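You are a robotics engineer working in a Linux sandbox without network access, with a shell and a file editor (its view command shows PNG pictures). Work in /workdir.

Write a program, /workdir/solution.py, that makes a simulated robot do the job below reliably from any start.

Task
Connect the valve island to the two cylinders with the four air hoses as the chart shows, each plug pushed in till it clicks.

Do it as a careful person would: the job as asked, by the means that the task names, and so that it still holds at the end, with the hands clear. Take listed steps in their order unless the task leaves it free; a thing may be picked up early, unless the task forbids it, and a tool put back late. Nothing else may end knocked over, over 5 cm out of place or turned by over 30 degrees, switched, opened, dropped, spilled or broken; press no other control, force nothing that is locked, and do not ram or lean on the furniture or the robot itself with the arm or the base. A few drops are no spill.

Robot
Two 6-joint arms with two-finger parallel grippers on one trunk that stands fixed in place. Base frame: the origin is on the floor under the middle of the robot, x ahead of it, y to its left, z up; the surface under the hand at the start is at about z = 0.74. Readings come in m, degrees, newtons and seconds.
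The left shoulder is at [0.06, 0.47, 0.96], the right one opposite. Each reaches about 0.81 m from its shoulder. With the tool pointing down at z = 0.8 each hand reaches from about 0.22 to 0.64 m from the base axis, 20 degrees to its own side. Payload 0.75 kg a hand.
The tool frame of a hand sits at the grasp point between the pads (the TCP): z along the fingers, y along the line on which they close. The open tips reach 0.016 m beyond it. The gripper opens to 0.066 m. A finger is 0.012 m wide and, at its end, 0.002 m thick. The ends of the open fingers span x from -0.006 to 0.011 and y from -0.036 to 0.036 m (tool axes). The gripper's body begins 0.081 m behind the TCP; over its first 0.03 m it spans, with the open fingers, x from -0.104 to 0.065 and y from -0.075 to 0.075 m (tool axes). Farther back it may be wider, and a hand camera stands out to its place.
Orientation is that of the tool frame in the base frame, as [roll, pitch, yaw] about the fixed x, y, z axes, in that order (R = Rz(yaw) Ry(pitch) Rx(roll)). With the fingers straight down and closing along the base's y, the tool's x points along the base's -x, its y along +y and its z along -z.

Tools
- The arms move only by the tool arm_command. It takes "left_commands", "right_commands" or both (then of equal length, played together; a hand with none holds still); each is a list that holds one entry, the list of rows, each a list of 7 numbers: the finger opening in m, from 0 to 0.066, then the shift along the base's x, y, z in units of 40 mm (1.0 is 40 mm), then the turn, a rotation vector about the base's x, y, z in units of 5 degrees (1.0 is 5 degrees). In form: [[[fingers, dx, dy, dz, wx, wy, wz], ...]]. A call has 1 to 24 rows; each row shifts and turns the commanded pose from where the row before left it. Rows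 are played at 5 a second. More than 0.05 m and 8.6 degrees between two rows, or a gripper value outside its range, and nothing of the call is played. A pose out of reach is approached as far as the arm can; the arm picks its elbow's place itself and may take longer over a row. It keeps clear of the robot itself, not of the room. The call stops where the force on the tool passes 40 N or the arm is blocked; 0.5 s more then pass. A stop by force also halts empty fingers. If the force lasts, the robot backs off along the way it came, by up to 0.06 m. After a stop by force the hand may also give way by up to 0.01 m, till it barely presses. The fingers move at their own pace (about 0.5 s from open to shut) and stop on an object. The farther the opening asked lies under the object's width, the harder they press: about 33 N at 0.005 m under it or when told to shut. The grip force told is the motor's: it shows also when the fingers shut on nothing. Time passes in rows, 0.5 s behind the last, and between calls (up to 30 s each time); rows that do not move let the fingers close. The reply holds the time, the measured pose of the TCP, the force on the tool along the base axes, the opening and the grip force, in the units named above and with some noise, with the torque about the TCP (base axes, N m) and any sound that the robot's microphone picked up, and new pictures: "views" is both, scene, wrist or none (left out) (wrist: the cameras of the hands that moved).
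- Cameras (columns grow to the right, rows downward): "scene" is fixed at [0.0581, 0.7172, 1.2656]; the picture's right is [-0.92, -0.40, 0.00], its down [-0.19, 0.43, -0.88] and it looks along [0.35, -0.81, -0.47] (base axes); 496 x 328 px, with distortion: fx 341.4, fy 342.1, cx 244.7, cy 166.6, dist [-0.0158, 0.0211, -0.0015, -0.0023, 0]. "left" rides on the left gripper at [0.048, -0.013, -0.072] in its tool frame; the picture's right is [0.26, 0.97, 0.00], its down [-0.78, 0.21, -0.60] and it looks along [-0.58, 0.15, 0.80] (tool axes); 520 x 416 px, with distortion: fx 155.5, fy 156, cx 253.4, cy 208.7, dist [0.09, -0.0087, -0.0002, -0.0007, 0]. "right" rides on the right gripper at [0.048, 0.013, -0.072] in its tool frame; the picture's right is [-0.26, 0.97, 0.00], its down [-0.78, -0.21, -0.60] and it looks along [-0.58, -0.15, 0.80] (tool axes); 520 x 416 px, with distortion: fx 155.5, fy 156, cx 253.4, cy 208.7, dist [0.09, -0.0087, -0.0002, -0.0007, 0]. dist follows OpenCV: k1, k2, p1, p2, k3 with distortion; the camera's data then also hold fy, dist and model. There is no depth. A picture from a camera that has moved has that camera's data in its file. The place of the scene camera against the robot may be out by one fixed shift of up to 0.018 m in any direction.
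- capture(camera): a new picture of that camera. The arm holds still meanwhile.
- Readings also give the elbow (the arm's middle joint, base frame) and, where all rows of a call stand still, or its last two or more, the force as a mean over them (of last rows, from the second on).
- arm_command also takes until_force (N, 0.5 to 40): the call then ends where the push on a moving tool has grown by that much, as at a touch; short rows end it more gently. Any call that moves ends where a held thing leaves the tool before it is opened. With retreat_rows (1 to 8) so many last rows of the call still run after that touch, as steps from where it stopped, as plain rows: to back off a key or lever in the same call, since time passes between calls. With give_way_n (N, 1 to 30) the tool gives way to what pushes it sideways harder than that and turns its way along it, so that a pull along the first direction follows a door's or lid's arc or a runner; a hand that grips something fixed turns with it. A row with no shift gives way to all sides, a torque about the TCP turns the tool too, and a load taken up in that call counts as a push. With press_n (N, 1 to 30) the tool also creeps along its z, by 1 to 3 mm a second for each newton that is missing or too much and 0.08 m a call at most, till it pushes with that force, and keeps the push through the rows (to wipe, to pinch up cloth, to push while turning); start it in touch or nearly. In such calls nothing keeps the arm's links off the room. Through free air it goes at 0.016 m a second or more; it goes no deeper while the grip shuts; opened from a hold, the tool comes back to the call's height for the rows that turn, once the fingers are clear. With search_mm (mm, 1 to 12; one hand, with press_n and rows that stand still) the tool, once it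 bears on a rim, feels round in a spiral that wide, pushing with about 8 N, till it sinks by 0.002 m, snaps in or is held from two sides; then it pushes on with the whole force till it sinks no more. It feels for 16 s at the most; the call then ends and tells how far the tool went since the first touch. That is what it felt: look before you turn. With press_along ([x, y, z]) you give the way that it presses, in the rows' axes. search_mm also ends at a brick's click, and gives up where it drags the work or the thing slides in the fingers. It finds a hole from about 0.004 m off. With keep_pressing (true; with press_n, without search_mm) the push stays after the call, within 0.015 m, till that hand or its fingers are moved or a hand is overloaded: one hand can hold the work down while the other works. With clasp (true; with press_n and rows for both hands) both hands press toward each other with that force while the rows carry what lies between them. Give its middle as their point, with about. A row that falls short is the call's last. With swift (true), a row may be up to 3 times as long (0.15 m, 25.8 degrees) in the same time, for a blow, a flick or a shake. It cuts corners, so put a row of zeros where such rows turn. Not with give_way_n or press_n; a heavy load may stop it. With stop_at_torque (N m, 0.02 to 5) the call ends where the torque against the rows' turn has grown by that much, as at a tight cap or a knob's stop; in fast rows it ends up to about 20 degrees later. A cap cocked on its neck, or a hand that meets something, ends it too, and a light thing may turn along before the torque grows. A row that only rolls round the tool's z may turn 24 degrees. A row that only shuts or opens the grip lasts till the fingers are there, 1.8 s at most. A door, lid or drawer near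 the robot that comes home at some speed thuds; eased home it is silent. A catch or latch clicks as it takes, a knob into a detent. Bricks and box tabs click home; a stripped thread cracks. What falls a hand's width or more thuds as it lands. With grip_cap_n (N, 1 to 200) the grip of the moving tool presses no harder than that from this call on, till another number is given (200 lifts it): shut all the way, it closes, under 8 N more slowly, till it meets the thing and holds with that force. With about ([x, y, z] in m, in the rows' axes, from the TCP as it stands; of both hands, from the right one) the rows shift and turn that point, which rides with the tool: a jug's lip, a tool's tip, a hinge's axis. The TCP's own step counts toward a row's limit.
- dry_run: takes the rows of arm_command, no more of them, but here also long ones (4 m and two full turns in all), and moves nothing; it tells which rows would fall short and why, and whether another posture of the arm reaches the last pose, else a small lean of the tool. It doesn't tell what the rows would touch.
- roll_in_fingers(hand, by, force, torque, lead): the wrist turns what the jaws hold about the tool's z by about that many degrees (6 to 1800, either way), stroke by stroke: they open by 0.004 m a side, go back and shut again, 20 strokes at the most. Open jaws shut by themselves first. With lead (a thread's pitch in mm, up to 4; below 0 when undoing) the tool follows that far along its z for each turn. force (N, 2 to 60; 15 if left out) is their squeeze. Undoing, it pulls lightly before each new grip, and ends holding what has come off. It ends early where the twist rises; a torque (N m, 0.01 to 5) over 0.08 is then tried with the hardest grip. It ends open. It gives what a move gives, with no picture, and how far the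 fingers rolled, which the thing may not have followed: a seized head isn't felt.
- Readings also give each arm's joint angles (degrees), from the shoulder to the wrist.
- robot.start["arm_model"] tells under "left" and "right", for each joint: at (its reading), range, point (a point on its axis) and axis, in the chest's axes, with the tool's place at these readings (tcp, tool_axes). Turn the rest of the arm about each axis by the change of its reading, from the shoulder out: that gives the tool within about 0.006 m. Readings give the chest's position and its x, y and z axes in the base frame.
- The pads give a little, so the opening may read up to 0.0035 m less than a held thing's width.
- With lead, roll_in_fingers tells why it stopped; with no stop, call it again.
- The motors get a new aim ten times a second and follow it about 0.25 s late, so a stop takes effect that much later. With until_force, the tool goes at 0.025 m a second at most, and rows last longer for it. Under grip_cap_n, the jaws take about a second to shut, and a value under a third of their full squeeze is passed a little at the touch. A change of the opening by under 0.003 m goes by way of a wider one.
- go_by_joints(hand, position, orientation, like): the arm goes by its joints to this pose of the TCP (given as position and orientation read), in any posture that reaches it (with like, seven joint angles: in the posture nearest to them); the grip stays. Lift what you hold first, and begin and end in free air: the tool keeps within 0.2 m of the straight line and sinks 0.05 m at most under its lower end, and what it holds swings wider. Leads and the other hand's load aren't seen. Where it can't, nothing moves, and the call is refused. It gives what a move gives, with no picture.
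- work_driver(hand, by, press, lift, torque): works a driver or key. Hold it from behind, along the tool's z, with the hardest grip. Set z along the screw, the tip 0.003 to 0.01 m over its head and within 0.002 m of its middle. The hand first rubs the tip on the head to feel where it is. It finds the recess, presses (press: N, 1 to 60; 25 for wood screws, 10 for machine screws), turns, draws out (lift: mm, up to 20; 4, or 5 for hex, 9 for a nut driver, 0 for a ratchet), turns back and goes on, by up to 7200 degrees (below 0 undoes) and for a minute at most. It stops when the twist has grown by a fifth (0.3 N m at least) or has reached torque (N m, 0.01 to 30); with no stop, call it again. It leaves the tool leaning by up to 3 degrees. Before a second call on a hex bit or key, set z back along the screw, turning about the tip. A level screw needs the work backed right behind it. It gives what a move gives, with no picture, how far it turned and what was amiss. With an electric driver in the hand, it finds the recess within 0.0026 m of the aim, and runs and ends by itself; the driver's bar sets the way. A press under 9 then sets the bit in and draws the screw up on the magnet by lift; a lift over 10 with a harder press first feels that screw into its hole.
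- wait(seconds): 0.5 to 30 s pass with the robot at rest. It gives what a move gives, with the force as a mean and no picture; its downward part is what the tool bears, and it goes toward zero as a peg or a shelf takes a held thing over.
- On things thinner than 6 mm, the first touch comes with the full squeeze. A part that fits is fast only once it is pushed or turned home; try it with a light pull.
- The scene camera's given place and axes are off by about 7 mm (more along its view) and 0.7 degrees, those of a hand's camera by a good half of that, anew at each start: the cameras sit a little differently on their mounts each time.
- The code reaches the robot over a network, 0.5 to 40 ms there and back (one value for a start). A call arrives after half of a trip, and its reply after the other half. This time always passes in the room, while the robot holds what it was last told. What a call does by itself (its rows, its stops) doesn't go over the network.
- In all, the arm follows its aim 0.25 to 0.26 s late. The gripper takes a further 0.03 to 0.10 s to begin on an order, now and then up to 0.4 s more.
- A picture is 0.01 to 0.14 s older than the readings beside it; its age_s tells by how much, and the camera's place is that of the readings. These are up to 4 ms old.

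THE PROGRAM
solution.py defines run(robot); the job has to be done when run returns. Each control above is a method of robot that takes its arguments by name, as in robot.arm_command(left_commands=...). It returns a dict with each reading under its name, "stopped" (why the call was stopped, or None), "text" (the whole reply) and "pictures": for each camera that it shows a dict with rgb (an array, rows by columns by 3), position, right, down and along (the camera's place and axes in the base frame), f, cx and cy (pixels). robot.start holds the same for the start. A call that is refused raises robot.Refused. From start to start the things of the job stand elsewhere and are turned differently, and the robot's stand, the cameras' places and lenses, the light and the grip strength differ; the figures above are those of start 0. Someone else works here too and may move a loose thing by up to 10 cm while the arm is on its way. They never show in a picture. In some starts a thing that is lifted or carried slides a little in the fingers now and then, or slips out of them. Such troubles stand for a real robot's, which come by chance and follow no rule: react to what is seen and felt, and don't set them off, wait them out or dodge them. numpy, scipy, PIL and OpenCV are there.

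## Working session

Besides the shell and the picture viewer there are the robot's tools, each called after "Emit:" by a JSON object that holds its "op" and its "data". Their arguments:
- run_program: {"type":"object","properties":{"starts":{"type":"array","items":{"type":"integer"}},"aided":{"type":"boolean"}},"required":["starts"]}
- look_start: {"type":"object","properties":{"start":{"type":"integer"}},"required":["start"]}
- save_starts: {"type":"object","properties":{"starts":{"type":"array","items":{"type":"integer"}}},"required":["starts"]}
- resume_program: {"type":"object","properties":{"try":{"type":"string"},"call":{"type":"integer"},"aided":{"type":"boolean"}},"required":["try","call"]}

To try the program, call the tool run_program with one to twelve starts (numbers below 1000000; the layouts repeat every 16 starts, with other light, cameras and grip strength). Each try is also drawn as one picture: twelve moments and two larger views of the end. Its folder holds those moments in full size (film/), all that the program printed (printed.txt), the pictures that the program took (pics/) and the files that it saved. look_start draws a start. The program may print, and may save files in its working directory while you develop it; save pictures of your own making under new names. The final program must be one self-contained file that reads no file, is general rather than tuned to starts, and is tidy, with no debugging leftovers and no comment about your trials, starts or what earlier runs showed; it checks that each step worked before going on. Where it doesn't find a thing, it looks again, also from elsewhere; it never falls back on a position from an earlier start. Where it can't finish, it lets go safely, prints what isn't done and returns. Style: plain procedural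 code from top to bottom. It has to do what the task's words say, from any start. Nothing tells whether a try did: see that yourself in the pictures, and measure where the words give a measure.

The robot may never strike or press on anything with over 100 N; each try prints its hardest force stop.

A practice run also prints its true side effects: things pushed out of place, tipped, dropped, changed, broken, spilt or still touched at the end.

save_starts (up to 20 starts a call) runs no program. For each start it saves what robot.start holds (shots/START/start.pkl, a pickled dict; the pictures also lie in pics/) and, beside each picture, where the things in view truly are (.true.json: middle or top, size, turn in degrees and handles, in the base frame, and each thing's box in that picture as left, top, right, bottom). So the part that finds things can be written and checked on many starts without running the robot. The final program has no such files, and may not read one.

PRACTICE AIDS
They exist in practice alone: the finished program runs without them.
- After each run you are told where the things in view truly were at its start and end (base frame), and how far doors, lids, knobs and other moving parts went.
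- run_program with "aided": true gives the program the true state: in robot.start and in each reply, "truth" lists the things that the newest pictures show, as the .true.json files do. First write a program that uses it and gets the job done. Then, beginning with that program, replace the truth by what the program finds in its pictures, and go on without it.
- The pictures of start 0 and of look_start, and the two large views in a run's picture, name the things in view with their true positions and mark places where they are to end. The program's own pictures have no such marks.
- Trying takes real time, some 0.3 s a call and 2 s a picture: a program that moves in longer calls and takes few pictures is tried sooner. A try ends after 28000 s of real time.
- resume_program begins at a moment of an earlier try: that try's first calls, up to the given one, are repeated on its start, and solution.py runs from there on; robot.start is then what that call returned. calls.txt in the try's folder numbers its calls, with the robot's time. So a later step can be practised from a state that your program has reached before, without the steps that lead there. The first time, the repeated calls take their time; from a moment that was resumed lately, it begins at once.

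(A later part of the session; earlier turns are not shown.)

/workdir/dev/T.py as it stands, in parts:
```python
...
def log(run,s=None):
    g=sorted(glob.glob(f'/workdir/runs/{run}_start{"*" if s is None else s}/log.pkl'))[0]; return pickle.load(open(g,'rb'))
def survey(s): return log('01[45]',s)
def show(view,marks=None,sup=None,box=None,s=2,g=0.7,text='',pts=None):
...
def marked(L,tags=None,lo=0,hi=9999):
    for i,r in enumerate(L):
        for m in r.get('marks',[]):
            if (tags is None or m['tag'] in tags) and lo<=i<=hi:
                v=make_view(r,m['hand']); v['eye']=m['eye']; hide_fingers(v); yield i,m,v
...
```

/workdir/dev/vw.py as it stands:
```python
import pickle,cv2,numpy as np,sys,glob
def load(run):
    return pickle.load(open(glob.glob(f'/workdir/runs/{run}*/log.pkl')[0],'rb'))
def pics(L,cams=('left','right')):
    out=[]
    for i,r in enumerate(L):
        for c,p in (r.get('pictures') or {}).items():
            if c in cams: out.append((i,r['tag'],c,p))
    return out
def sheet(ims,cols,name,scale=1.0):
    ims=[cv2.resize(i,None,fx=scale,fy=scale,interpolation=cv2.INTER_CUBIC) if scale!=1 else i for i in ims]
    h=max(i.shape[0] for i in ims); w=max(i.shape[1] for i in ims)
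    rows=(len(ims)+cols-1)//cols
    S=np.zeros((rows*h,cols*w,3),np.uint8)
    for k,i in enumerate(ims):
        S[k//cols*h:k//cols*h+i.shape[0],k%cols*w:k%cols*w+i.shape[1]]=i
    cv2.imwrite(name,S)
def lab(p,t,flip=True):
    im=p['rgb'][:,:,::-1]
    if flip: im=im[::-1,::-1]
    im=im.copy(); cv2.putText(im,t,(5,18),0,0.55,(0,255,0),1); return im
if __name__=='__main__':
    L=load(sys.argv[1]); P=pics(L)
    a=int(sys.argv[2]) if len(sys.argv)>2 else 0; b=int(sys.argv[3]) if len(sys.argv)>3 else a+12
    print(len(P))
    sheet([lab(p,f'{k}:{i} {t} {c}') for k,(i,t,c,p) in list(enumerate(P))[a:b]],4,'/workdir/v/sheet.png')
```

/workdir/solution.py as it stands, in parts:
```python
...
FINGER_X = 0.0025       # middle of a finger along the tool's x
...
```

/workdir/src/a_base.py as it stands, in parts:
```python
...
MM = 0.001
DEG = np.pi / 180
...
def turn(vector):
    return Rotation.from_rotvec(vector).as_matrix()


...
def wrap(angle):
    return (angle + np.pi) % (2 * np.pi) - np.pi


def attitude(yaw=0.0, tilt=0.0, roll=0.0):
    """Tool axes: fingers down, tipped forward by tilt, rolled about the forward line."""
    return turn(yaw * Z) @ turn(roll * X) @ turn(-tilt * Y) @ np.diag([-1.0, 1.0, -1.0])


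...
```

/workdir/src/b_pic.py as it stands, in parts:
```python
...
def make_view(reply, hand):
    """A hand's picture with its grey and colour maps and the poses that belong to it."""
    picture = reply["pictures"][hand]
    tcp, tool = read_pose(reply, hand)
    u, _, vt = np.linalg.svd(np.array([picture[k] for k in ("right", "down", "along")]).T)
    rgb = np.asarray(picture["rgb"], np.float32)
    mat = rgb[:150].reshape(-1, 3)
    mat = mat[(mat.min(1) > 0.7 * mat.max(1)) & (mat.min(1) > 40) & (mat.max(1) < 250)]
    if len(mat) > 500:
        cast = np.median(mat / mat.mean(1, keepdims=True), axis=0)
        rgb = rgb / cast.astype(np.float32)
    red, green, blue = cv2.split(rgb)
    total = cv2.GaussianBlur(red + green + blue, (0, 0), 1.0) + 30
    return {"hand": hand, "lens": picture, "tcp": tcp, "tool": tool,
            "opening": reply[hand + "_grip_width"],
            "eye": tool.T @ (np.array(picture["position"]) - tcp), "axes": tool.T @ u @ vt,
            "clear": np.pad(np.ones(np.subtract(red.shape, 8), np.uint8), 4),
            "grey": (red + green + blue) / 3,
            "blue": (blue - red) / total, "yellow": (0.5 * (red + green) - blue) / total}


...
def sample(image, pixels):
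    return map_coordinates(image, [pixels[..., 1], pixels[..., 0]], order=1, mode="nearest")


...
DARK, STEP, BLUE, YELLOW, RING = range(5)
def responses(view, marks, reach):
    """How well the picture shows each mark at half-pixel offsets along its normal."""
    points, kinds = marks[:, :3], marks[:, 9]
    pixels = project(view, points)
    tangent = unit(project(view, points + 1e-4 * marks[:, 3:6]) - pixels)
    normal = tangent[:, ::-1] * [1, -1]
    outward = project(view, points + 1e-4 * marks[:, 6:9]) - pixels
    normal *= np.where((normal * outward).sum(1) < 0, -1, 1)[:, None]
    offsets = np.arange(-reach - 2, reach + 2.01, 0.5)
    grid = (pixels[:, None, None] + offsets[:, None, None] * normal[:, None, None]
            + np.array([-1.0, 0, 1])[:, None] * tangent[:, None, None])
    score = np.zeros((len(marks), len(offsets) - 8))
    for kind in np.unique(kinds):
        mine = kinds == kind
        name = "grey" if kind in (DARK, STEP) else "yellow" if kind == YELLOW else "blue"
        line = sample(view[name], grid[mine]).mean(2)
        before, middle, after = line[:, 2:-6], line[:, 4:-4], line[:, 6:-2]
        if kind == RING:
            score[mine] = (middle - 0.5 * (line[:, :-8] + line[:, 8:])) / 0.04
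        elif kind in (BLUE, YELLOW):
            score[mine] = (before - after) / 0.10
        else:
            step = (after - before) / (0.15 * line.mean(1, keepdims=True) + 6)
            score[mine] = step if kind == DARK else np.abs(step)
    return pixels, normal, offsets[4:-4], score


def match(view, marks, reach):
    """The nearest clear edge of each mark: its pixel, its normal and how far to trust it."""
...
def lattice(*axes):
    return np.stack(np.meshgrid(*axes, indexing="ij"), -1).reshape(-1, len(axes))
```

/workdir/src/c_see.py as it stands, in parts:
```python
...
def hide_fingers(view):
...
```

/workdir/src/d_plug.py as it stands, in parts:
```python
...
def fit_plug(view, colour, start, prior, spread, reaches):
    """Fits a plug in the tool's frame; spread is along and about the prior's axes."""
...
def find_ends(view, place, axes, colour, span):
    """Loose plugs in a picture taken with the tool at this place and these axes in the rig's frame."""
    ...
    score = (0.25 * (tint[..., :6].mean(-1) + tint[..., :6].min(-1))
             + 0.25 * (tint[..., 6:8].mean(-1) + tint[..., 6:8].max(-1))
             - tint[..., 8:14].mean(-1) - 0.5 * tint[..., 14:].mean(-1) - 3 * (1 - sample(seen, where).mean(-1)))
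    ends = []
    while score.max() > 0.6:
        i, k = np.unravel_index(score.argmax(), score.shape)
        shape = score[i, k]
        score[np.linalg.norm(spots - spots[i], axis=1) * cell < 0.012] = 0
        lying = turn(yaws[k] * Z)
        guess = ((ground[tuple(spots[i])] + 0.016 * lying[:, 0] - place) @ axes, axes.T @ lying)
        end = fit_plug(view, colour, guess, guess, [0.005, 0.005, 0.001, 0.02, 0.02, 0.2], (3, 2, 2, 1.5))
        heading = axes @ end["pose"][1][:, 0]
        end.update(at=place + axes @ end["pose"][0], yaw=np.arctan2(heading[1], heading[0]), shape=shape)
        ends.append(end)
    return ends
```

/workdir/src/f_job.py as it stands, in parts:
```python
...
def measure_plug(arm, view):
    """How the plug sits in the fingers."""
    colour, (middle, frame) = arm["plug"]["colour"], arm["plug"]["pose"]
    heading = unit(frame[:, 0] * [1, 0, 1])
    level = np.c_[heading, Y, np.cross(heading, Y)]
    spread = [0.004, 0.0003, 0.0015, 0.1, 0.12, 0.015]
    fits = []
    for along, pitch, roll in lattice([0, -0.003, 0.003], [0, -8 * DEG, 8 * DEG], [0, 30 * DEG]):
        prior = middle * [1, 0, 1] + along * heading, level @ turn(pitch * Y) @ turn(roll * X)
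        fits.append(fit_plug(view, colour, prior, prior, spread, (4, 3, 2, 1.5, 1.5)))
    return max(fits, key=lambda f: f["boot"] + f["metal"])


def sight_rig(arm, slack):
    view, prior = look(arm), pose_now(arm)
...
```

View /workdir/v/a.png

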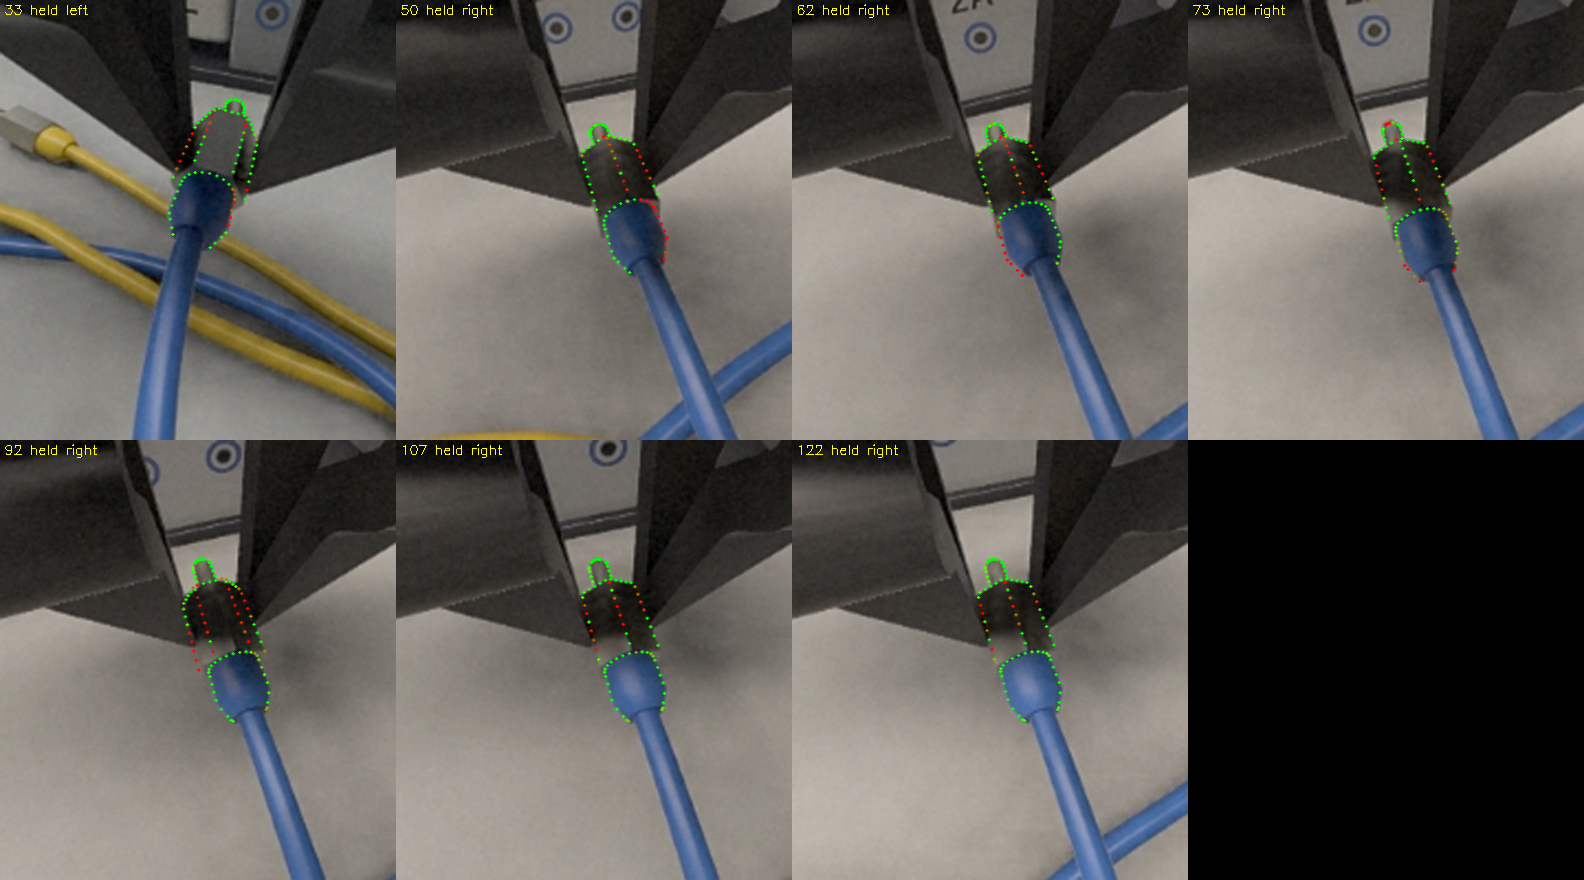

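```bash
cd /workdir; cat > dev/t11.py <<'EOF'
exec(open('/workdir/dev/T.py').read())
import time
def ht(p):
    m,f=p['pose']; return "%s tilt %.1f yaw %.1f roll %.0f boot %.2f metal %.2f tip %.2f"%(m/MM,np.degrees(np.arcsin(f[2,0])),np.degrees(np.arcsin(f[1,0])),np.degrees(np.arctan2(-f[1,2],f[1,1])),p['boot'],p['metal'],p['tip'])
ims=[]
for s in (0,8):
  L=log('017',s)
  for i,m,v in marked(L,['held']):
    v['clear']=np.pad(np.ones((408,512),np.uint8),4)
    t=time.time(); fits=[]
    for along,z,pitch,roll in lattice([0,-.003,.003],[.008,.0105,.013],[5*DEG,15*DEG,25*DEG],[0,30*DEG]):
        level=attitude(0,pitch).T
        prior=np.array([FINGER_X,0,z])+along*level[:,0], level@turn(roll*X)
        fits.append(fit_plug(v,m['colour'],prior,prior,[.004,.0003,.003,.1,.12,.015],(4,3,2,1.5,1.5)))
    fits.sort(key=lambda f:-f['boot']-f['metal'])
    print(s,i,round(time.time()-t,2),'old',ht(m))
    for f in fits[:3]+[fits[8]]: print('      ',ht(f))
    ims.append(show(v,fits[0]['marks'],fits[0]['support'],box=(210,170,310,300),s=3,text=f'{s} {i}'))
sheet(ims,5,'v/a.png')
EOF
python dev/t11.py
```

```text
0 33 0.52 old [ 1.14  0.15 11.43] tilt 13.7 yaw 0.4 roll 6 boot 0.73 metal 0.75 tip 0.98
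       [ 0.84  0.19 11.83] tilt 13.6 yaw 0.3 roll 6 boot 0.73 metal 0.75 tip 0.98
       [ 0.77  0.19 11.95] tilt 13.5 yaw 0.3 roll 6 boot 0.74 metal 0.74 tip 0.98
       [ 0.79  0.2  11.93] tilt 13.5 yaw 0.5 roll 6 boot 0.74 metal 0.74 tip 0.98
       [ 1.39  0.1  11.05] tilt 14.1 yaw 0.4 roll 5 boot 0.69 metal 0.74 tip 0.98
0 50 0.45 old [ 5.31 -0.23  8.35] tilt 14.5 yaw -0.4 roll 30 boot 0.55 metal 0.69 tip 0.94
       [ 3.6  -0.57 11.7 ] tilt 12.4 yaw -0.8 roll 30 boot 0.79 metal 0.69 tip 0.94
       [ 3.64 -0.57 11.64] tilt 12.4 yaw -0.8 roll 30 boot 0.79 metal 0.69 tip 0.94
       [ 3.69 -0.57 11.58] tilt 12.5 yaw -0.8 roll 30 boot 0.79 metal 0.69 tip 0.93
       [ 4.08 -0.33 10.74] tilt 12.3 yaw -0.2 roll -0 boot 0.75 metal 0.51 tip 0.94
0 62 0.49 old [5.54 0.1  8.6 ] tilt 13.1 yaw -1.2 roll 33 boot 0.59 metal 0.65 tip 0.88
       [ 3.85 -0.63 11.45] tilt 12.7 yaw -0.6 roll 29 boot 0.82 metal 0.67 tip 0.84
       [ 3.88 -0.63 11.4 ] tilt 12.7 yaw -0.6 roll 29 boot 0.81 metal 0.67 tip 0.84
       [ 3.91 -0.63 11.35] tilt 12.8 yaw -0.6 roll 29 boot 0.80 metal 0.67 tip 0.84
       [ 4.82 -0.39  9.4 ] tilt 13.9 yaw -0.4 roll 29 boot 0.63 metal 0.69 tip 0.88
0 73 0.49 old [6.47 0.03 8.48] tilt 9.8 yaw -1.3 roll 30 boot 0.53 metal 0.66 tip 0.61
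       [ 4.26 -0.53 11.98] tilt 5.1 yaw -0.3 roll 30 boot 0.87 metal 0.72 tip 0.98
       [ 4.28 -0.53 11.96] tilt 5.1 yaw -0.3 roll 30 boot 0.87 metal 0.72 tip 0.98
       [ 5.17 -0.3  10.16] tilt 6.4 yaw -0.2 roll 30 boot 0.73 metal 0.73 tip 0.97
       [ 4.74 -0.35 10.94] tilt 6.1 yaw -0.4 roll -4 boot 0.83 metal 0.56 tip 0.97
0 92 0.48 old [ 5.46 -0.24 10.27] tilt 4.2 yaw -0.1 roll -4 boot 0.80 metal 0.56 tip 0.94
       [ 4.72 -0.53 11.79] tilt 3.3 yaw -0.5 roll 31 boot 0.91 metal 0.70 tip 0.96
       [ 4.73 -0.53 11.77] tilt 3.3 yaw -0.5 roll 31 boot 0.91 metal 0.70 tip 0.96
       [ 4.84 -0.34 11.49] tilt 3.2 yaw -0.2 roll -3 boot 0.90 metal 0.55 tip 0.95
       [ 5.65 -0.29  9.98] tilt 4.6 yaw -0.1 roll 30 boot 0.72 metal 0.71 tip 0.96
0 107 0.46 old [ 5.42 -0.29 10.25] tilt 4.1 yaw -0.3 roll 31 boot 0.85 metal 0.70 tip 0.94
       [ 4.68 -0.65 11.66] tilt 3.4 yaw -0.5 roll 31 boot 0.93 metal 0.72 tip 0.95
       [ 4.69 -0.65 11.64] tilt 3.4 yaw -0.5 roll 31 boot 0.93 metal 0.72 tip 0.95
       [ 5.47 -0.29 10.17] tilt 4.3 yaw -0.4 roll 31 boot 0.84 metal 0.70 tip 0.95
       [ 4.96 -0.37 10.97] tilt 3.7 yaw -0.1 roll -2 boot 0.91 metal 0.53 tip 0.93
0 122 0.39 old [ 5.26 -0.26 10.29] tilt 4.2 yaw -0.2 roll 31 boot 0.89 metal 0.74 tip 0.92
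       [ 4.62 -0.61 11.6 ] tilt 3.6 yaw -0.5 roll 30 boot 0.94 metal 0.76 tip 0.94
       [ 4.65 -0.62 11.56] tilt 3.6 yaw -0.6 roll 30 boot 0.94 metal 0.75 tip 0.93
       [ 4.64 -0.62 11.58] tilt 3.6 yaw -0.6 roll 30 boot 0.94 metal 0.76 tip 0.93
       [ 4.96 -0.32 10.72] tilt 4.1 yaw -0.2 roll 1 boot 0.93 metal 0.55 tip 0.92
8 27 0.43 old [2.85 0.37 9.51] tilt 18.2 yaw -0.5 roll 4 boot 0.43 metal 0.69 tip 0.97
       [-0.98  1.02 15.86] tilt 14.3 yaw 0.1 roll 26 boot 0.81 metal 0.49 tip 0.95
       [-0.73  0.88 15.4 ] tilt 14.7 yaw 0.3 roll 27 boot 0.81 metal 0.46 tip 0.95
       [ 0.76  0.26 12.83] tilt 15.9 yaw 0.9 roll 1 boot 0.57 metal 0.64 tip 0.96
       [2.92 0.35 9.4 ] tilt 18.3 yaw -0.5 roll 4 boot 0.43 metal 0.68 tip 0.96
8 46 0.43 old [ 4.34 -0.09 10.85] tilt 15.2 yaw -1.0 roll -6 boot 0.52 metal 0.61 tip 0.99
       [ 2.78 -0.45 13.51] tilt 13.9 yaw -0.5 roll -6 boot 0.73 metal 0.57 tip 0.97
       [ 3.44 -0.37 12.3 ] tilt 14.4 yaw -0.7 roll 33 boot 0.64 metal 0.54 tip 0.99
       [ 3.45 -0.28 12.45] tilt 14.3 yaw -0.8 roll -5 boot 0.61 metal 0.58 tip 0.98
       [ 4.38 -0.09 10.83] tilt 15.2 yaw -1.0 roll -6 boot 0.52 metal 0.62 tip 0.99
8 63 0.42 old [ 4.51 -0.33 10.75] tilt 25.4 yaw 1.5 roll 31 boot 0.60 metal 0.60 tip 0.97
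       [ 3.8  -0.4  11.86] tilt 25.1 yaw 0.9 roll 31 boot 0.69 metal 0.59 tip 0.99
       [ 3.84 -0.39 11.8 ] tilt 25.1 yaw 0.9 roll 31 boot 0.68 metal 0.59 tip 0.99
       [ 3.72 -0.36 12.01] tilt 25.0 yaw 0.8 roll 31 boot 0.68 metal 0.58 tip 0.99
       [ 4.52  0.15 10.13] tilt 26.7 yaw 1.2 roll 35 boot 0.42 metal 0.57 tip 0.92
8 82 0.43 old [ 4.11  0.2  11.46] tilt 26.8 yaw 0.4 roll 35 boot 0.54 metal 0.57 tip 0.72
       [ 3.56 -0.04 12.55] tilt 26.3 yaw 0.6 roll 34 boot 0.60 metal 0.59 tip 0.77
       [ 3.25 -0.04 12.78] tilt 27.2 yaw 1.2 roll 34 boot 0.58 metal 0.59 tip 0.81
       [ 1.73 -0.14 13.  ] tilt 18.0 yaw 1.9 roll 33 boot 0.65 metal 0.43 tip 0.50
       [ 3.63 -0.15 12.98] tilt 26.7 yaw 0.2 roll 0 boot 0.59 metal 0.35 tip 0.99
8 101 0.41 old [ 1.72 -0.12 12.76] tilt 22.0 yaw 1.8 roll 33 boot 0.69 metal 0.47 tip 0.32
       [ 2.1  -0.52 12.18] tilt 24.6 yaw 0.3 roll 30 boot 0.59 metal 0.52 tip 0.72
       [ 2.21 -0.25 13.16] tilt 22.8 yaw 0.3 roll 0 boot 0.67 metal 0.39 tip 0.63
       [ 3.69  0.29 10.4 ] tilt 24.2 yaw -0.1 roll 37 boot 0.50 metal 0.55 tip 0.77
       [ 3.82 -0.05 12.78] tilt 29.0 yaw -0.1 roll 2 boot 0.57 metal 0.41 tip 0.98
8 112 0.42 old [ 4.42 -0.33 10.81] tilt 31.4 yaw 0.9 roll 32 boot 0.56 metal 0.75 tip nan
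       [ 3.14 -0.12 12.59] tilt 28.5 yaw 2.1 roll 34 boot 0.69 metal 0.61 tip 0.25
       [ 4.31 -0.17 11.87] tilt 26.7 yaw 1.1 roll 34 boot 0.55 metal 0.63 tip 0.33
       [ 0.14 -0.29 13.  ] tilt 17.3 yaw 1.8 roll 32 boot 0.66 metal 0.50 tip 0.41
       [ 0.45 -0.31 12.53] tilt 9.5 yaw 2.9 roll 31 boot 0.54 metal 0.48 tip 0.40/workdir/src/d_plug.py:83: RuntimeWarning: Mean of empty slice.
  "tip": support[marks[:, 0] > 0.02].mean(), "marks": placed(marks, *pose(values)), "support": support}
numpy/_core/_methods.py:144: RuntimeWarning: invalid value encountered in scalar divide
  ret = ret.dtype.type(ret / rcount)
```

View /workdir/v/a.png

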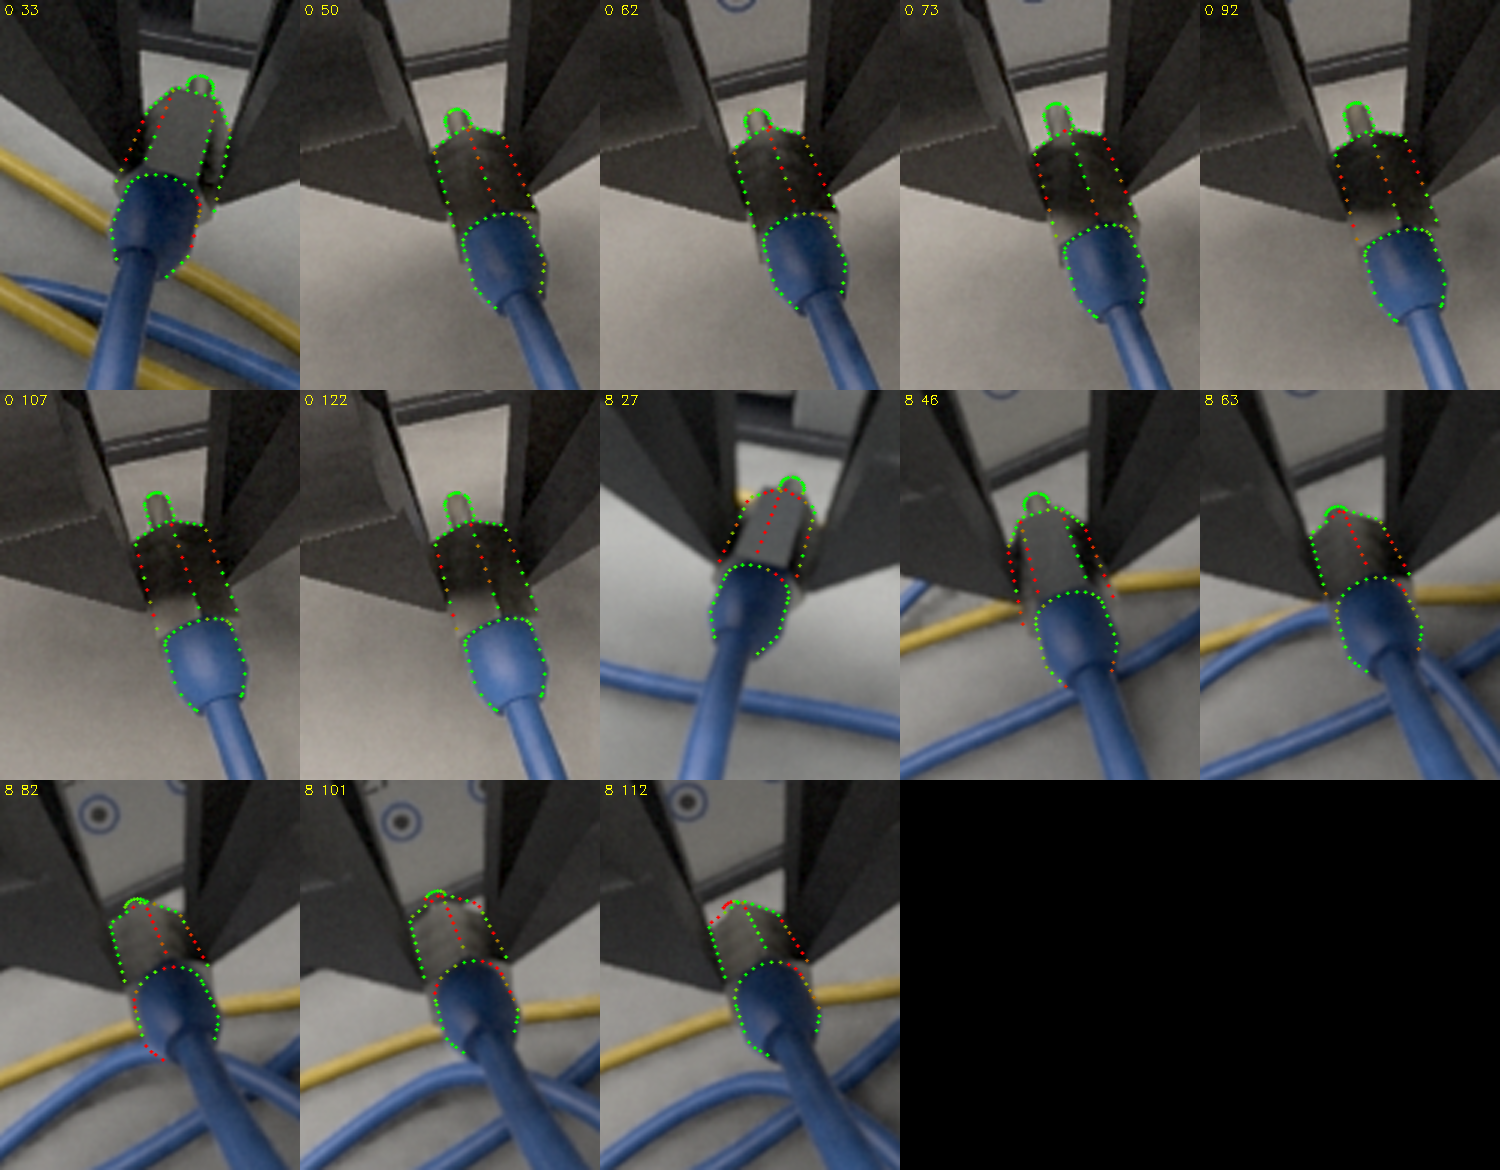

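```bash
cd /workdir; cat > dev/t12.py <<'EOF'
exec(open('/workdir/dev/T.py').read())
import matplotlib; 
EOF
python -c "import matplotlib" 2>&1 | tail -1
cat > dev/t12.py <<'EOF'
exec(open('/workdir/dev/T.py').read())
ims=[]
for s,i in ((0,33),(0,107),(8,27),(8,46)):
  L=log('017',s)
  for _,m,v in marked(L,['held'],i,i):
    mk=m['marks']; mk=mk[(mk[:,9]==BLUE)]
    px,n,off,sc=responses(v,mk,3)
    rgb=v['lens']['rgb'].astype(float)
    o=np.arange(-4,4.01,.5)
    loc=((mk[:,:3]-m['pose'][0])@m['pose'][1])
    for name,sel in (('L',(loc[:,0]<-.0125)&(loc[:,0]>-.02)&(loc[:,1]>0)),('R',(loc[:,0]<-.0125)&(loc[:,0]>-.02)&(loc[:,1]<0)),('front',(loc[:,0]>-.0125))):
        g=px[sel][:,None]+o[:,None]*n[sel][:,None]
        print(s,i,name,sel.sum())
        print('   grey',sample(v['grey'],g).mean(0).round().astype(int)); print('   b-r ',(sample(rgb[...,2]-rgb[...,0],g)).mean(0).round().astype(int)); print('   blue',(100*sample(v['blue'],g)).mean(0).round().astype(int))
EOF
python dev/t12.py
```

```text
ModuleNotFoundError: No module named 'matplotlib'
0 33 L 4
   grey [37 37 38 38 37 38 39 41 48 61 74 82 84 84 84 84 87]
   b-r  [ 38  39  40  40  40  38  34  27  18   9  -1 -10 -17 -21 -24 -25 -25]
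   blue [29 29 30 30 29 27 23 18 12  6  2 -2 -5 -6 -7 -7 -8]
0 33 R 4
   grey [21 22 22 22 23 25 30 41 58 75 86 88 89 89 90 92 95]
   b-r  [19 18 16 15 14 12  9  6  2  0 -3 -4 -5 -6 -6 -6 -6]
   blue [22 20 18 16 14 11  8  5  3  1  0  0 -1 -1 -1 -1  0]
0 33 front 12
   grey [16 17 17 17 17 17 18 20 24 29 34 36 37 35 32 30 31]
   b-r  [24 23 23 23 22 21 18 16 12  9  5  2  0 -1 -2 -3 -3]
   blue [31 31 30 29 28 26 23 19 14 10  7  4  2  1  0 -1 -1]
0 107 L 4
   grey [72 71 70 69 67 66 67 68 72 77 78 77 76 77 78 78 78]
   b-r  [ 72  72  72  70  66  61  52  41  29  17   6  -2  -7 -10 -12 -12 -12]
   blue [34 34 34 34 33 30 26 21 16 11  7  3  1  0  0  0 -1]
0 107 R 4
   grey [48 47 46 45 44 42 40 42 47 57 65 66 65 64 64 64 64]
   b-r  [55 53 51 49 45 41 36 28 20 11  3 -2 -6 -8 -9 -9 -9]
   blue [36 35 35 34 32 29 26 20 15 10  6  3  1  0  0  0  0]
0 107 front 12
   grey [50 49 47 46 46 45 43 41 42 44 47 50 52 52 52 51 50]
   b-r  [ 51  50  49  48  45  41  35  27  19  10   3  -2  -6  -9 -10 -11 -11]
   blue [33 33 33 32 31 29 25 21 16 11  7  3  0 -1 -2 -2 -3]
8 27 L 4
   grey [ 48  49  53  62  74  87  99 107 112 115 118 123 129 134 139 141 143]
   b-r  [44 41 36 30 24 17 11  6  2 -1 -2 -3 -3 -3 -3 -3 -3]
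   blue [25 23 19 15 10  7  4  3  1  0  0  0  0  0  0  0  0]
8 27 R 4
   grey [ 26  27  28  29  30  31  32  35  40  51  65  80  95 106 115 121 125]
   b-r  [25 25 24 24 24 23 22 19 17 13 10  6  3  1 -1 -2 -3]
   blue [24 23 22 21 21 19 17 14 10  8  5  3  2  1  0  0  0]
8 27 front 12
   grey [20 21 21 22 23 25 27 30 33 36 40 44 47 49 51 51 50]
   b-r  [26 26 25 23 21 19 17 14 11  9  6  4  3  1  0  0  0]
   blue [29 29 27 25 23 20 17 14 12  9  7  5  3  2  2  1  1]
8 46 L 4
   grey [58 57 57 58 62 68 74 79 82 83 84 85 88 90 93 95 96]
   b-r  [57 56 53 48 40 31 22 13  7  2 -2 -4 -5 -5 -6 -6 -5]
   blue [30 29 27 24 20 15 11  7  4  2  1  0  0  0  0  0  0]
8 46 R 4
   grey [21 21 22 22 23 23 24 26 30 36 44 51 56 59 60 61 61]
   b-r  [25 24 23 23 22 21 20 17 14 11  8  4  1 -1 -3 -4 -4]
   blue [28 27 26 25 24 22 20 16 13 10  7  4  2  1  0  0  0]
8 46 front 12
   grey [33 32 32 32 32 32 32 32 33 35 38 41 43 44 45 45 45]
   b-r  [38 37 36 34 32 28 24 20 15 11  7  3  1 -1 -2 -3 -4]
   blue [32 31 31 29 28 25 22 19 15 11  8  5  3  2  1  0 -1]
```

```bash
cd /workdir; python - <<'EOF'
p='src/b_pic.py'; s=open(p).read()
s=s.replace('''            "grey": (red + green + blue) / 3,
''','''            "grey": (red + green + blue) / 3, "hue": (blue - red) / 2,
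''')
a=s.index('    score = np.zeros((len(marks), len(offsets) - 8))'); b=s.index('    return pixels, normal, offsets[4:-4], score')
s=s[:a]+'''    score = np.zeros((len(marks), len(offsets) - 8))
    for kind in np.unique(kinds):
        mine = kinds == kind
        grey = sample(view["grey"], grid[mine]).mean(2)
        scale = 0.15 * grey.mean(1, keepdims=True) + 6
        step = (grey[:, 6:-2] - grey[:, 2:-6]) / scale
        if kind in (DARK, STEP):
            score[mine] = step if kind == DARK else np.abs(step)
            continue
        colour = sample(view["yellow" if kind == YELLOW else "blue"], grid[mine]).mean(2)
        if kind == RING:
            score[mine] = (colour[:, 4:-4] - 0.5 * (colour[:, :-8] + colour[:, 8:])) / 0.04
        else:
            hue = sample(view["hue"], grid[mine]).mean(2)
            score[mine] = (np.clip((colour[:, :-8] - colour[:, 8:]) / 0.10, 0, 1)
                           * 1.5 * np.hypot(step, (hue[:, 6:-2] - hue[:, 2:-6]) / scale))
'''+s[b:]
open(p,'w').write(s)
p='src/d_plug.py'; s=open(p).read()
s=s.replace('"tip": support[marks[:, 0] > 0.02].mean(),','"tip": support[marks[:, 0] > 0.02].sum() / 8,')
open(p,'w').write(s)
EOF
sed -i 's/for f in fits\[:3\]+\[fits\[8\]\]/for f in [fits[0],fits[4]]/' dev/t11.py; python dev/t11.py
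```

```text
0 33 0.52 old [ 1.14  0.15 11.43] tilt 13.7 yaw 0.4 roll 6 boot 0.73 metal 0.75 tip 0.98
       [ 1.32  0.17 11.12] tilt 14.1 yaw 0.2 roll 6 boot 0.85 metal 0.75 tip 1.72
       [ 1.28  0.18 11.2 ] tilt 13.9 yaw 0.3 roll 6 boot 0.83 metal 0.74 tip 1.70
0 50 0.51 old [ 5.31 -0.23  8.35] tilt 14.5 yaw -0.4 roll 30 boot 0.55 metal 0.69 tip 0.94
       [ 5.19 -0.3   9.29] tilt 13.0 yaw -0.5 roll 30 boot 0.89 metal 0.70 tip 1.63
       [ 4.27 -0.67 11.  ] tilt 12.3 yaw -0.4 roll 29 boot 0.87 metal 0.66 tip 1.57
0 62 0.51 old [5.54 0.1  8.6 ] tilt 13.1 yaw -1.2 roll 33 boot 0.59 metal 0.65 tip 0.88
       [ 5.32 -0.33  9.2 ] tilt 13.0 yaw -0.4 roll 30 boot 0.93 metal 0.69 tip 1.53
       [6.1  0.04 7.55] tilt 13.9 yaw -0.6 roll 30 boot 0.79 metal 0.68 tip 1.55
0 73 0.5 old [6.47 0.03 8.48] tilt 9.8 yaw -1.3 roll 30 boot 0.53 metal 0.66 tip 0.61
       [ 5.59 -0.28  9.97] tilt 5.6 yaw -0.1 roll 30 boot 0.93 metal 0.77 tip 1.70
       [6.55 0.09 8.25] tilt 6.6 yaw -0.2 roll 30 boot 0.80 metal 0.76 tip 1.65
0 92 0.48 old [ 5.46 -0.24 10.27] tilt 4.2 yaw -0.1 roll -4 boot 0.80 metal 0.56 tip 0.94
       [ 5.8  -0.27  9.96] tilt 4.1 yaw -0.2 roll 30 boot 0.87 metal 0.72 tip 1.68
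       [ 5.67 -0.27 10.26] tilt 3.5 yaw 0.1 roll -2 boot 0.90 metal 0.57 tip 1.65
0 107 0.52 old [ 5.42 -0.29 10.25] tilt 4.1 yaw -0.3 roll 31 boot 0.85 metal 0.70 tip 0.94
       [ 5.24 -0.67 11.04] tilt 3.1 yaw -0.5 roll 30 boot 0.92 metal 0.71 tip 1.61
       [6.13 0.09 8.28] tilt 6.2 yaw -0.2 roll 31 boot 0.88 metal 0.57 tip 1.50
0 122 0.48 old [ 5.26 -0.26 10.29] tilt 4.2 yaw -0.2 roll 31 boot 0.89 metal 0.74 tip 0.92
       [ 5.76 -0.3   9.86] tilt 3.8 yaw -0.2 roll 30 boot 0.94 metal 0.76 tip 1.64
       [6.07 0.1  8.29] tilt 6.1 yaw -0.2 roll 30 boot 0.88 metal 0.62 tip 1.48
8 27 0.54 old [2.85 0.37 9.51] tilt 18.2 yaw -0.5 roll 4 boot 0.43 metal 0.69 tip 0.97
       [ 1.85  0.13 10.83] tilt 17.8 yaw 0.8 roll 1 boot 0.84 metal 0.70 tip 1.46
       [ 1.83  0.22 11.24] tilt 16.8 yaw 0.7 roll 2 boot 0.84 metal 0.69 tip 1.46
8 46 0.52 old [ 4.34 -0.09 10.85] tilt 15.2 yaw -1.0 roll -6 boot 0.52 metal 0.61 tip 0.99
       [ 3.23 -0.48 12.18] tilt 15.6 yaw -0.3 roll -7 boot 0.87 metal 0.61 tip 1.71
       [ 3.57 -0.32 11.52] tilt 16.4 yaw 0.0 roll -7 boot 0.86 metal 0.58 tip 1.52
8 63 0.57 old [ 4.51 -0.33 10.75] tilt 25.4 yaw 1.5 roll 31 boot 0.60 metal 0.60 tip 0.97
       [ 3.82 -0.33 11.8 ] tilt 25.2 yaw 0.8 roll 31 boot 0.83 metal 0.59 tip 0.99
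       [ 3.76 -0.36 12.17] tilt 24.5 yaw 0.8 roll -2 boot 0.86 metal 0.42 tip 1.00
8 82 0.63 old [ 4.11  0.2  11.46] tilt 26.8 yaw 0.4 roll 35 boot 0.54 metal 0.57 tip 0.72
       [ 4.28 -0.3  11.6 ] tilt 27.3 yaw 1.1 roll 32 boot 0.61 metal 0.62 tip 0.73
       [ 3.28 -0.08 10.12] tilt 26.9 yaw 1.2 roll 33 boot 0.58 metal 0.51 tip 0.66
8 101 0.52 old [ 1.72 -0.12 12.76] tilt 22.0 yaw 1.8 roll 33 boot 0.69 metal 0.47 tip 0.32
       [ 3.34 -0.08  9.87] tilt 25.9 yaw 0.8 roll 33 boot 0.73 metal 0.58 tip 0.67
       [4.14 0.35 8.26] tilt 27.3 yaw 1.3 roll 34 boot 0.73 metal 0.55 tip 0.50
8 112 0.5 old [ 4.42 -0.33 10.81] tilt 31.4 yaw 0.9 roll 32 boot 0.56 metal 0.75 tip nan
       [ 3.87 -0.2  12.  ] tilt 28.1 yaw 1.7 roll 34 boot 0.78 metal 0.67 tip 0.29
       [ 2.2  -0.26 10.05] tilt 17.7 yaw 1.8 roll 31 boot 0.66 metal 0.52 tip 0.67
```

View /workdir/v/a.png

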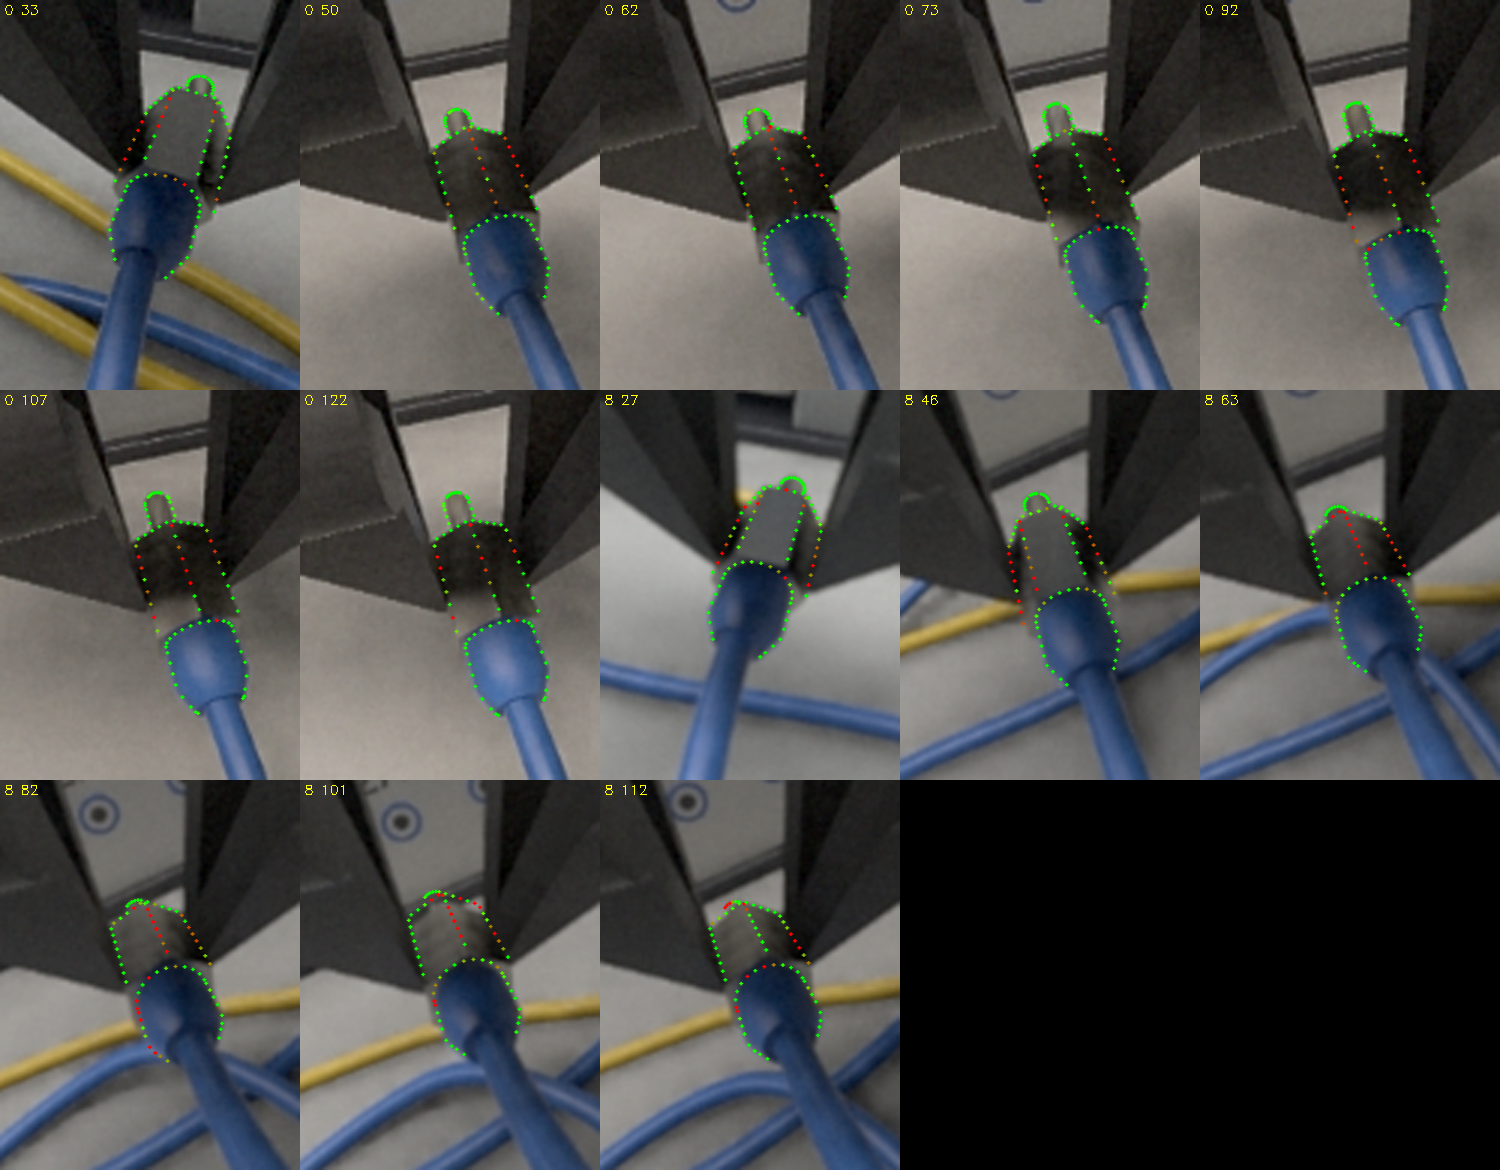

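```bash
cd /workdir; python - <<'EOF'
p='src/d_plug.py'; s=open(p).read()
a=s.index('        lying = turn(yaws[k] * Z)'); b=s.index('        heading = axes @ end["pose"][1][:, 0]')
s=s[:a]+'''        fits = []
        for yaw in yaws[k] + np.array([0, -10, 10, -20, 20]) * DEG:
            lying = turn(yaw * Z)
            guess = ((ground[tuple(spots[i])] + 0.016 * lying[:, 0] - place) @ axes, axes.T @ lying)
            spread = [0.005, 0.005, 0.004 if place[2] < 0.06 else 0.001, 0.02, 0.02, 0.2]
            fits.append(fit_plug(view, colour, guess, guess, spread, (4, 3, 2, 1.5)))
        end = max(fits, key=lambda f: f["boot"] + f["metal"])
'''+s[b:]
open(p,'w').write(s)
EOF
cat > dev/t6.py <<'EOF'
exec(open('/workdir/dev/T.py').read())
import time
S=pickle.load(open('/tmp/S.pkl','rb')); ims=[]; good=[];bad=[]; seen={}
def truth(L):
    T=L[0]['truth']; o=[]; col=None
    for t in T:
        if t['name'].endswith('hose'): col=t['name'].split()[0]
        if t['name']=='hose plug': o.append((col,np.array(t['centre']),np.radians(t['yaw']+90)))
    return o
LL={s:survey(s) for s in range(16)}; TR={s:truth(LL[s]) for s in range(16)}
for x in S:
    if x['i'] not in (3,4): continue
    v=make_view(LL[x['s']][x['i']],x['v']['hand']); v['eye']=x['v']['eye']; hide_fingers(v)
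    place=np.r_[v['tcp'][:2],x['p'][2]]; t=time.time()
    E=[e for c in ('blue','yellow') for e in find_ends(v,place,x['R'],c,0.3)]; org=v['tcp']-x['p']
    for e in E:
        if e['at'][0]>org[0]-0.008: continue
        d=[np.linalg.norm(e['at'][:2]-p[:2])+(c!=e['colour']) for c,p,y in TR[x['s']]]; k=np.argmin(d); dy=wrap(e['yaw']-TR[x['s']][k][2])/DEG
        row=[x['s'],x['i'],d[k]*1000,dy,e['shape'],e['boot'],e['metal'],e['colour']=='blue',e['shape']+e['boot']+e['metal']]
        if d[k]<.025 and abs(dy)<40: good.append(row); seen[x['s'],k]=1
        else: bad.append(row)
print(time.time()-t,len(good),len(bad),'missed',[(s,k,TR[s][k][1][:2]) for s in range(16) for k in range(8) if (s,k) not in seen])
good=np.array(good); bad=np.array(bad); print(np.percentile(np.abs(good[:,2:]),[0,2,10,50,90,100],axis=0)); print(bad[np.argsort(-bad[:,-1])][:10]); print(good[np.argsort(good[:,-1])][:8])
EOF
python dev/t6.py
```

```text
0.41821885108947754 186 42 missed [(0, 3, array([ 0.22, -0.19])), (4, 3, array([ 0.24, -0.19])), (6, 7, array([ 0.24, -0.19])), (7, 7, array([ 0.29, -0.11])), (14, 6, array([0.26, 0.17]))]
[[ 0.13  0.    0.67  0.31  0.1   0.    1.51]
 [ 0.7   0.02  0.8   0.41  0.28  0.    1.72]
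 [ 1.09  0.09  0.93  0.69  0.46  0.    2.14]
 [ 3.51  0.76  0.98  0.87  0.74  1.    2.57]
 [ 6.77  4.6   1.    0.95  0.87  1.    2.75]
 [16.08 29.02  1.    0.99  0.93  1.    2.85]]
[[  14.      3.    169.77   -5.23    0.64    0.75    0.37    1.      1.75]
 [   9.      4.    131.82  -32.95    0.73    0.65    0.3     1.      1.68]
 [   0.      4.     85.89   35.5     0.74    0.6     0.24    0.      1.58]
 [  14.      4.    180.11 -168.7     0.62    0.59    0.36    1.      1.58]
 [   5.      4.    173.78  -17.41    0.61    0.48    0.47    0.      1.55]
 [  15.      4.    290.54  171.95    0.6     0.66    0.29    1.      1.55]
 [   5.      4.    170.31  170.14    0.62    0.65    0.27    0.      1.54]
 [   0.      4.    243.03  168.44    0.61    0.45    0.46    1.      1.52]
 [   0.      4.     75.26 -149.24    0.84    0.49    0.15    0.      1.48]
 [  14.      4.    245.47  -25.18    0.65    0.58    0.25    1.      1.48]]
[[  9.     4.    16.08 -29.02   0.71   0.5    0.29   0.     1.51]
 [  3.     3.     4.95   8.63   0.93   0.37   0.3    1.     1.6 ]
 [  3.     4.     1.12   2.82   0.84   0.72   0.1    1.     1.67]
 [  3.     4.     6.16   8.35   0.91   0.39   0.37   0.     1.67]
 [ 10.     3.     3.14  11.26   0.97   0.42   0.35   0.     1.74]
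 [  2.     4.     5.61  -4.26   0.91   0.31   0.51   0.     1.74]
 [ 11.     3.     2.9   -1.55   0.81   0.45   0.68   1.     1.94]
 [ 12.     4.     1.31   2.46   0.99   0.67   0.29   0.     1.95]]
```

```bash
cd /workdir; cat > dev/t13.py <<'EOF'
exec(open('/workdir/dev/T.py').read())
S=pickle.load(open('/tmp/S.pkl','rb')); ims=[]
for s,h in ((0,'right'),(7,'right'),(14,'left')):
  for x in S:
    if x['s']==s and x['i'] in (3,4) and x['v']['hand']==h:
        v=make_view(survey(s)[x['i']],h); v['eye']=x['v']['eye']; hide_fingers(v); print(v['tcp'],x['p'])
        v['lens']=dict(v['lens'],rgb=(v['lens']['rgb']*(0.5+0.5*v['clear'][...,None])).astype(np.uint8))
        ims.append(show(v,s=1,text=f"{s} {x['i']}"))
sheet([ims[i] for i in (0,2,4,1,3,5)],3,'v/a.png')
EOF
python dev/t13.py
```

```text
[ 0.46 -0.29  0.95] [-0.01 -0.29  0.21]
[ 0.34 -0.29  0.95] [-0.12 -0.29  0.21]
[ 0.46 -0.29  0.95] [-0.06 -0.34  0.21]
[ 0.34 -0.29  0.95] [-0.18 -0.34  0.21]
[0.46 0.29 0.95] [-0.01  0.39  0.21]
[0.34 0.29 0.95] [-0.12  0.37  0.21]
```

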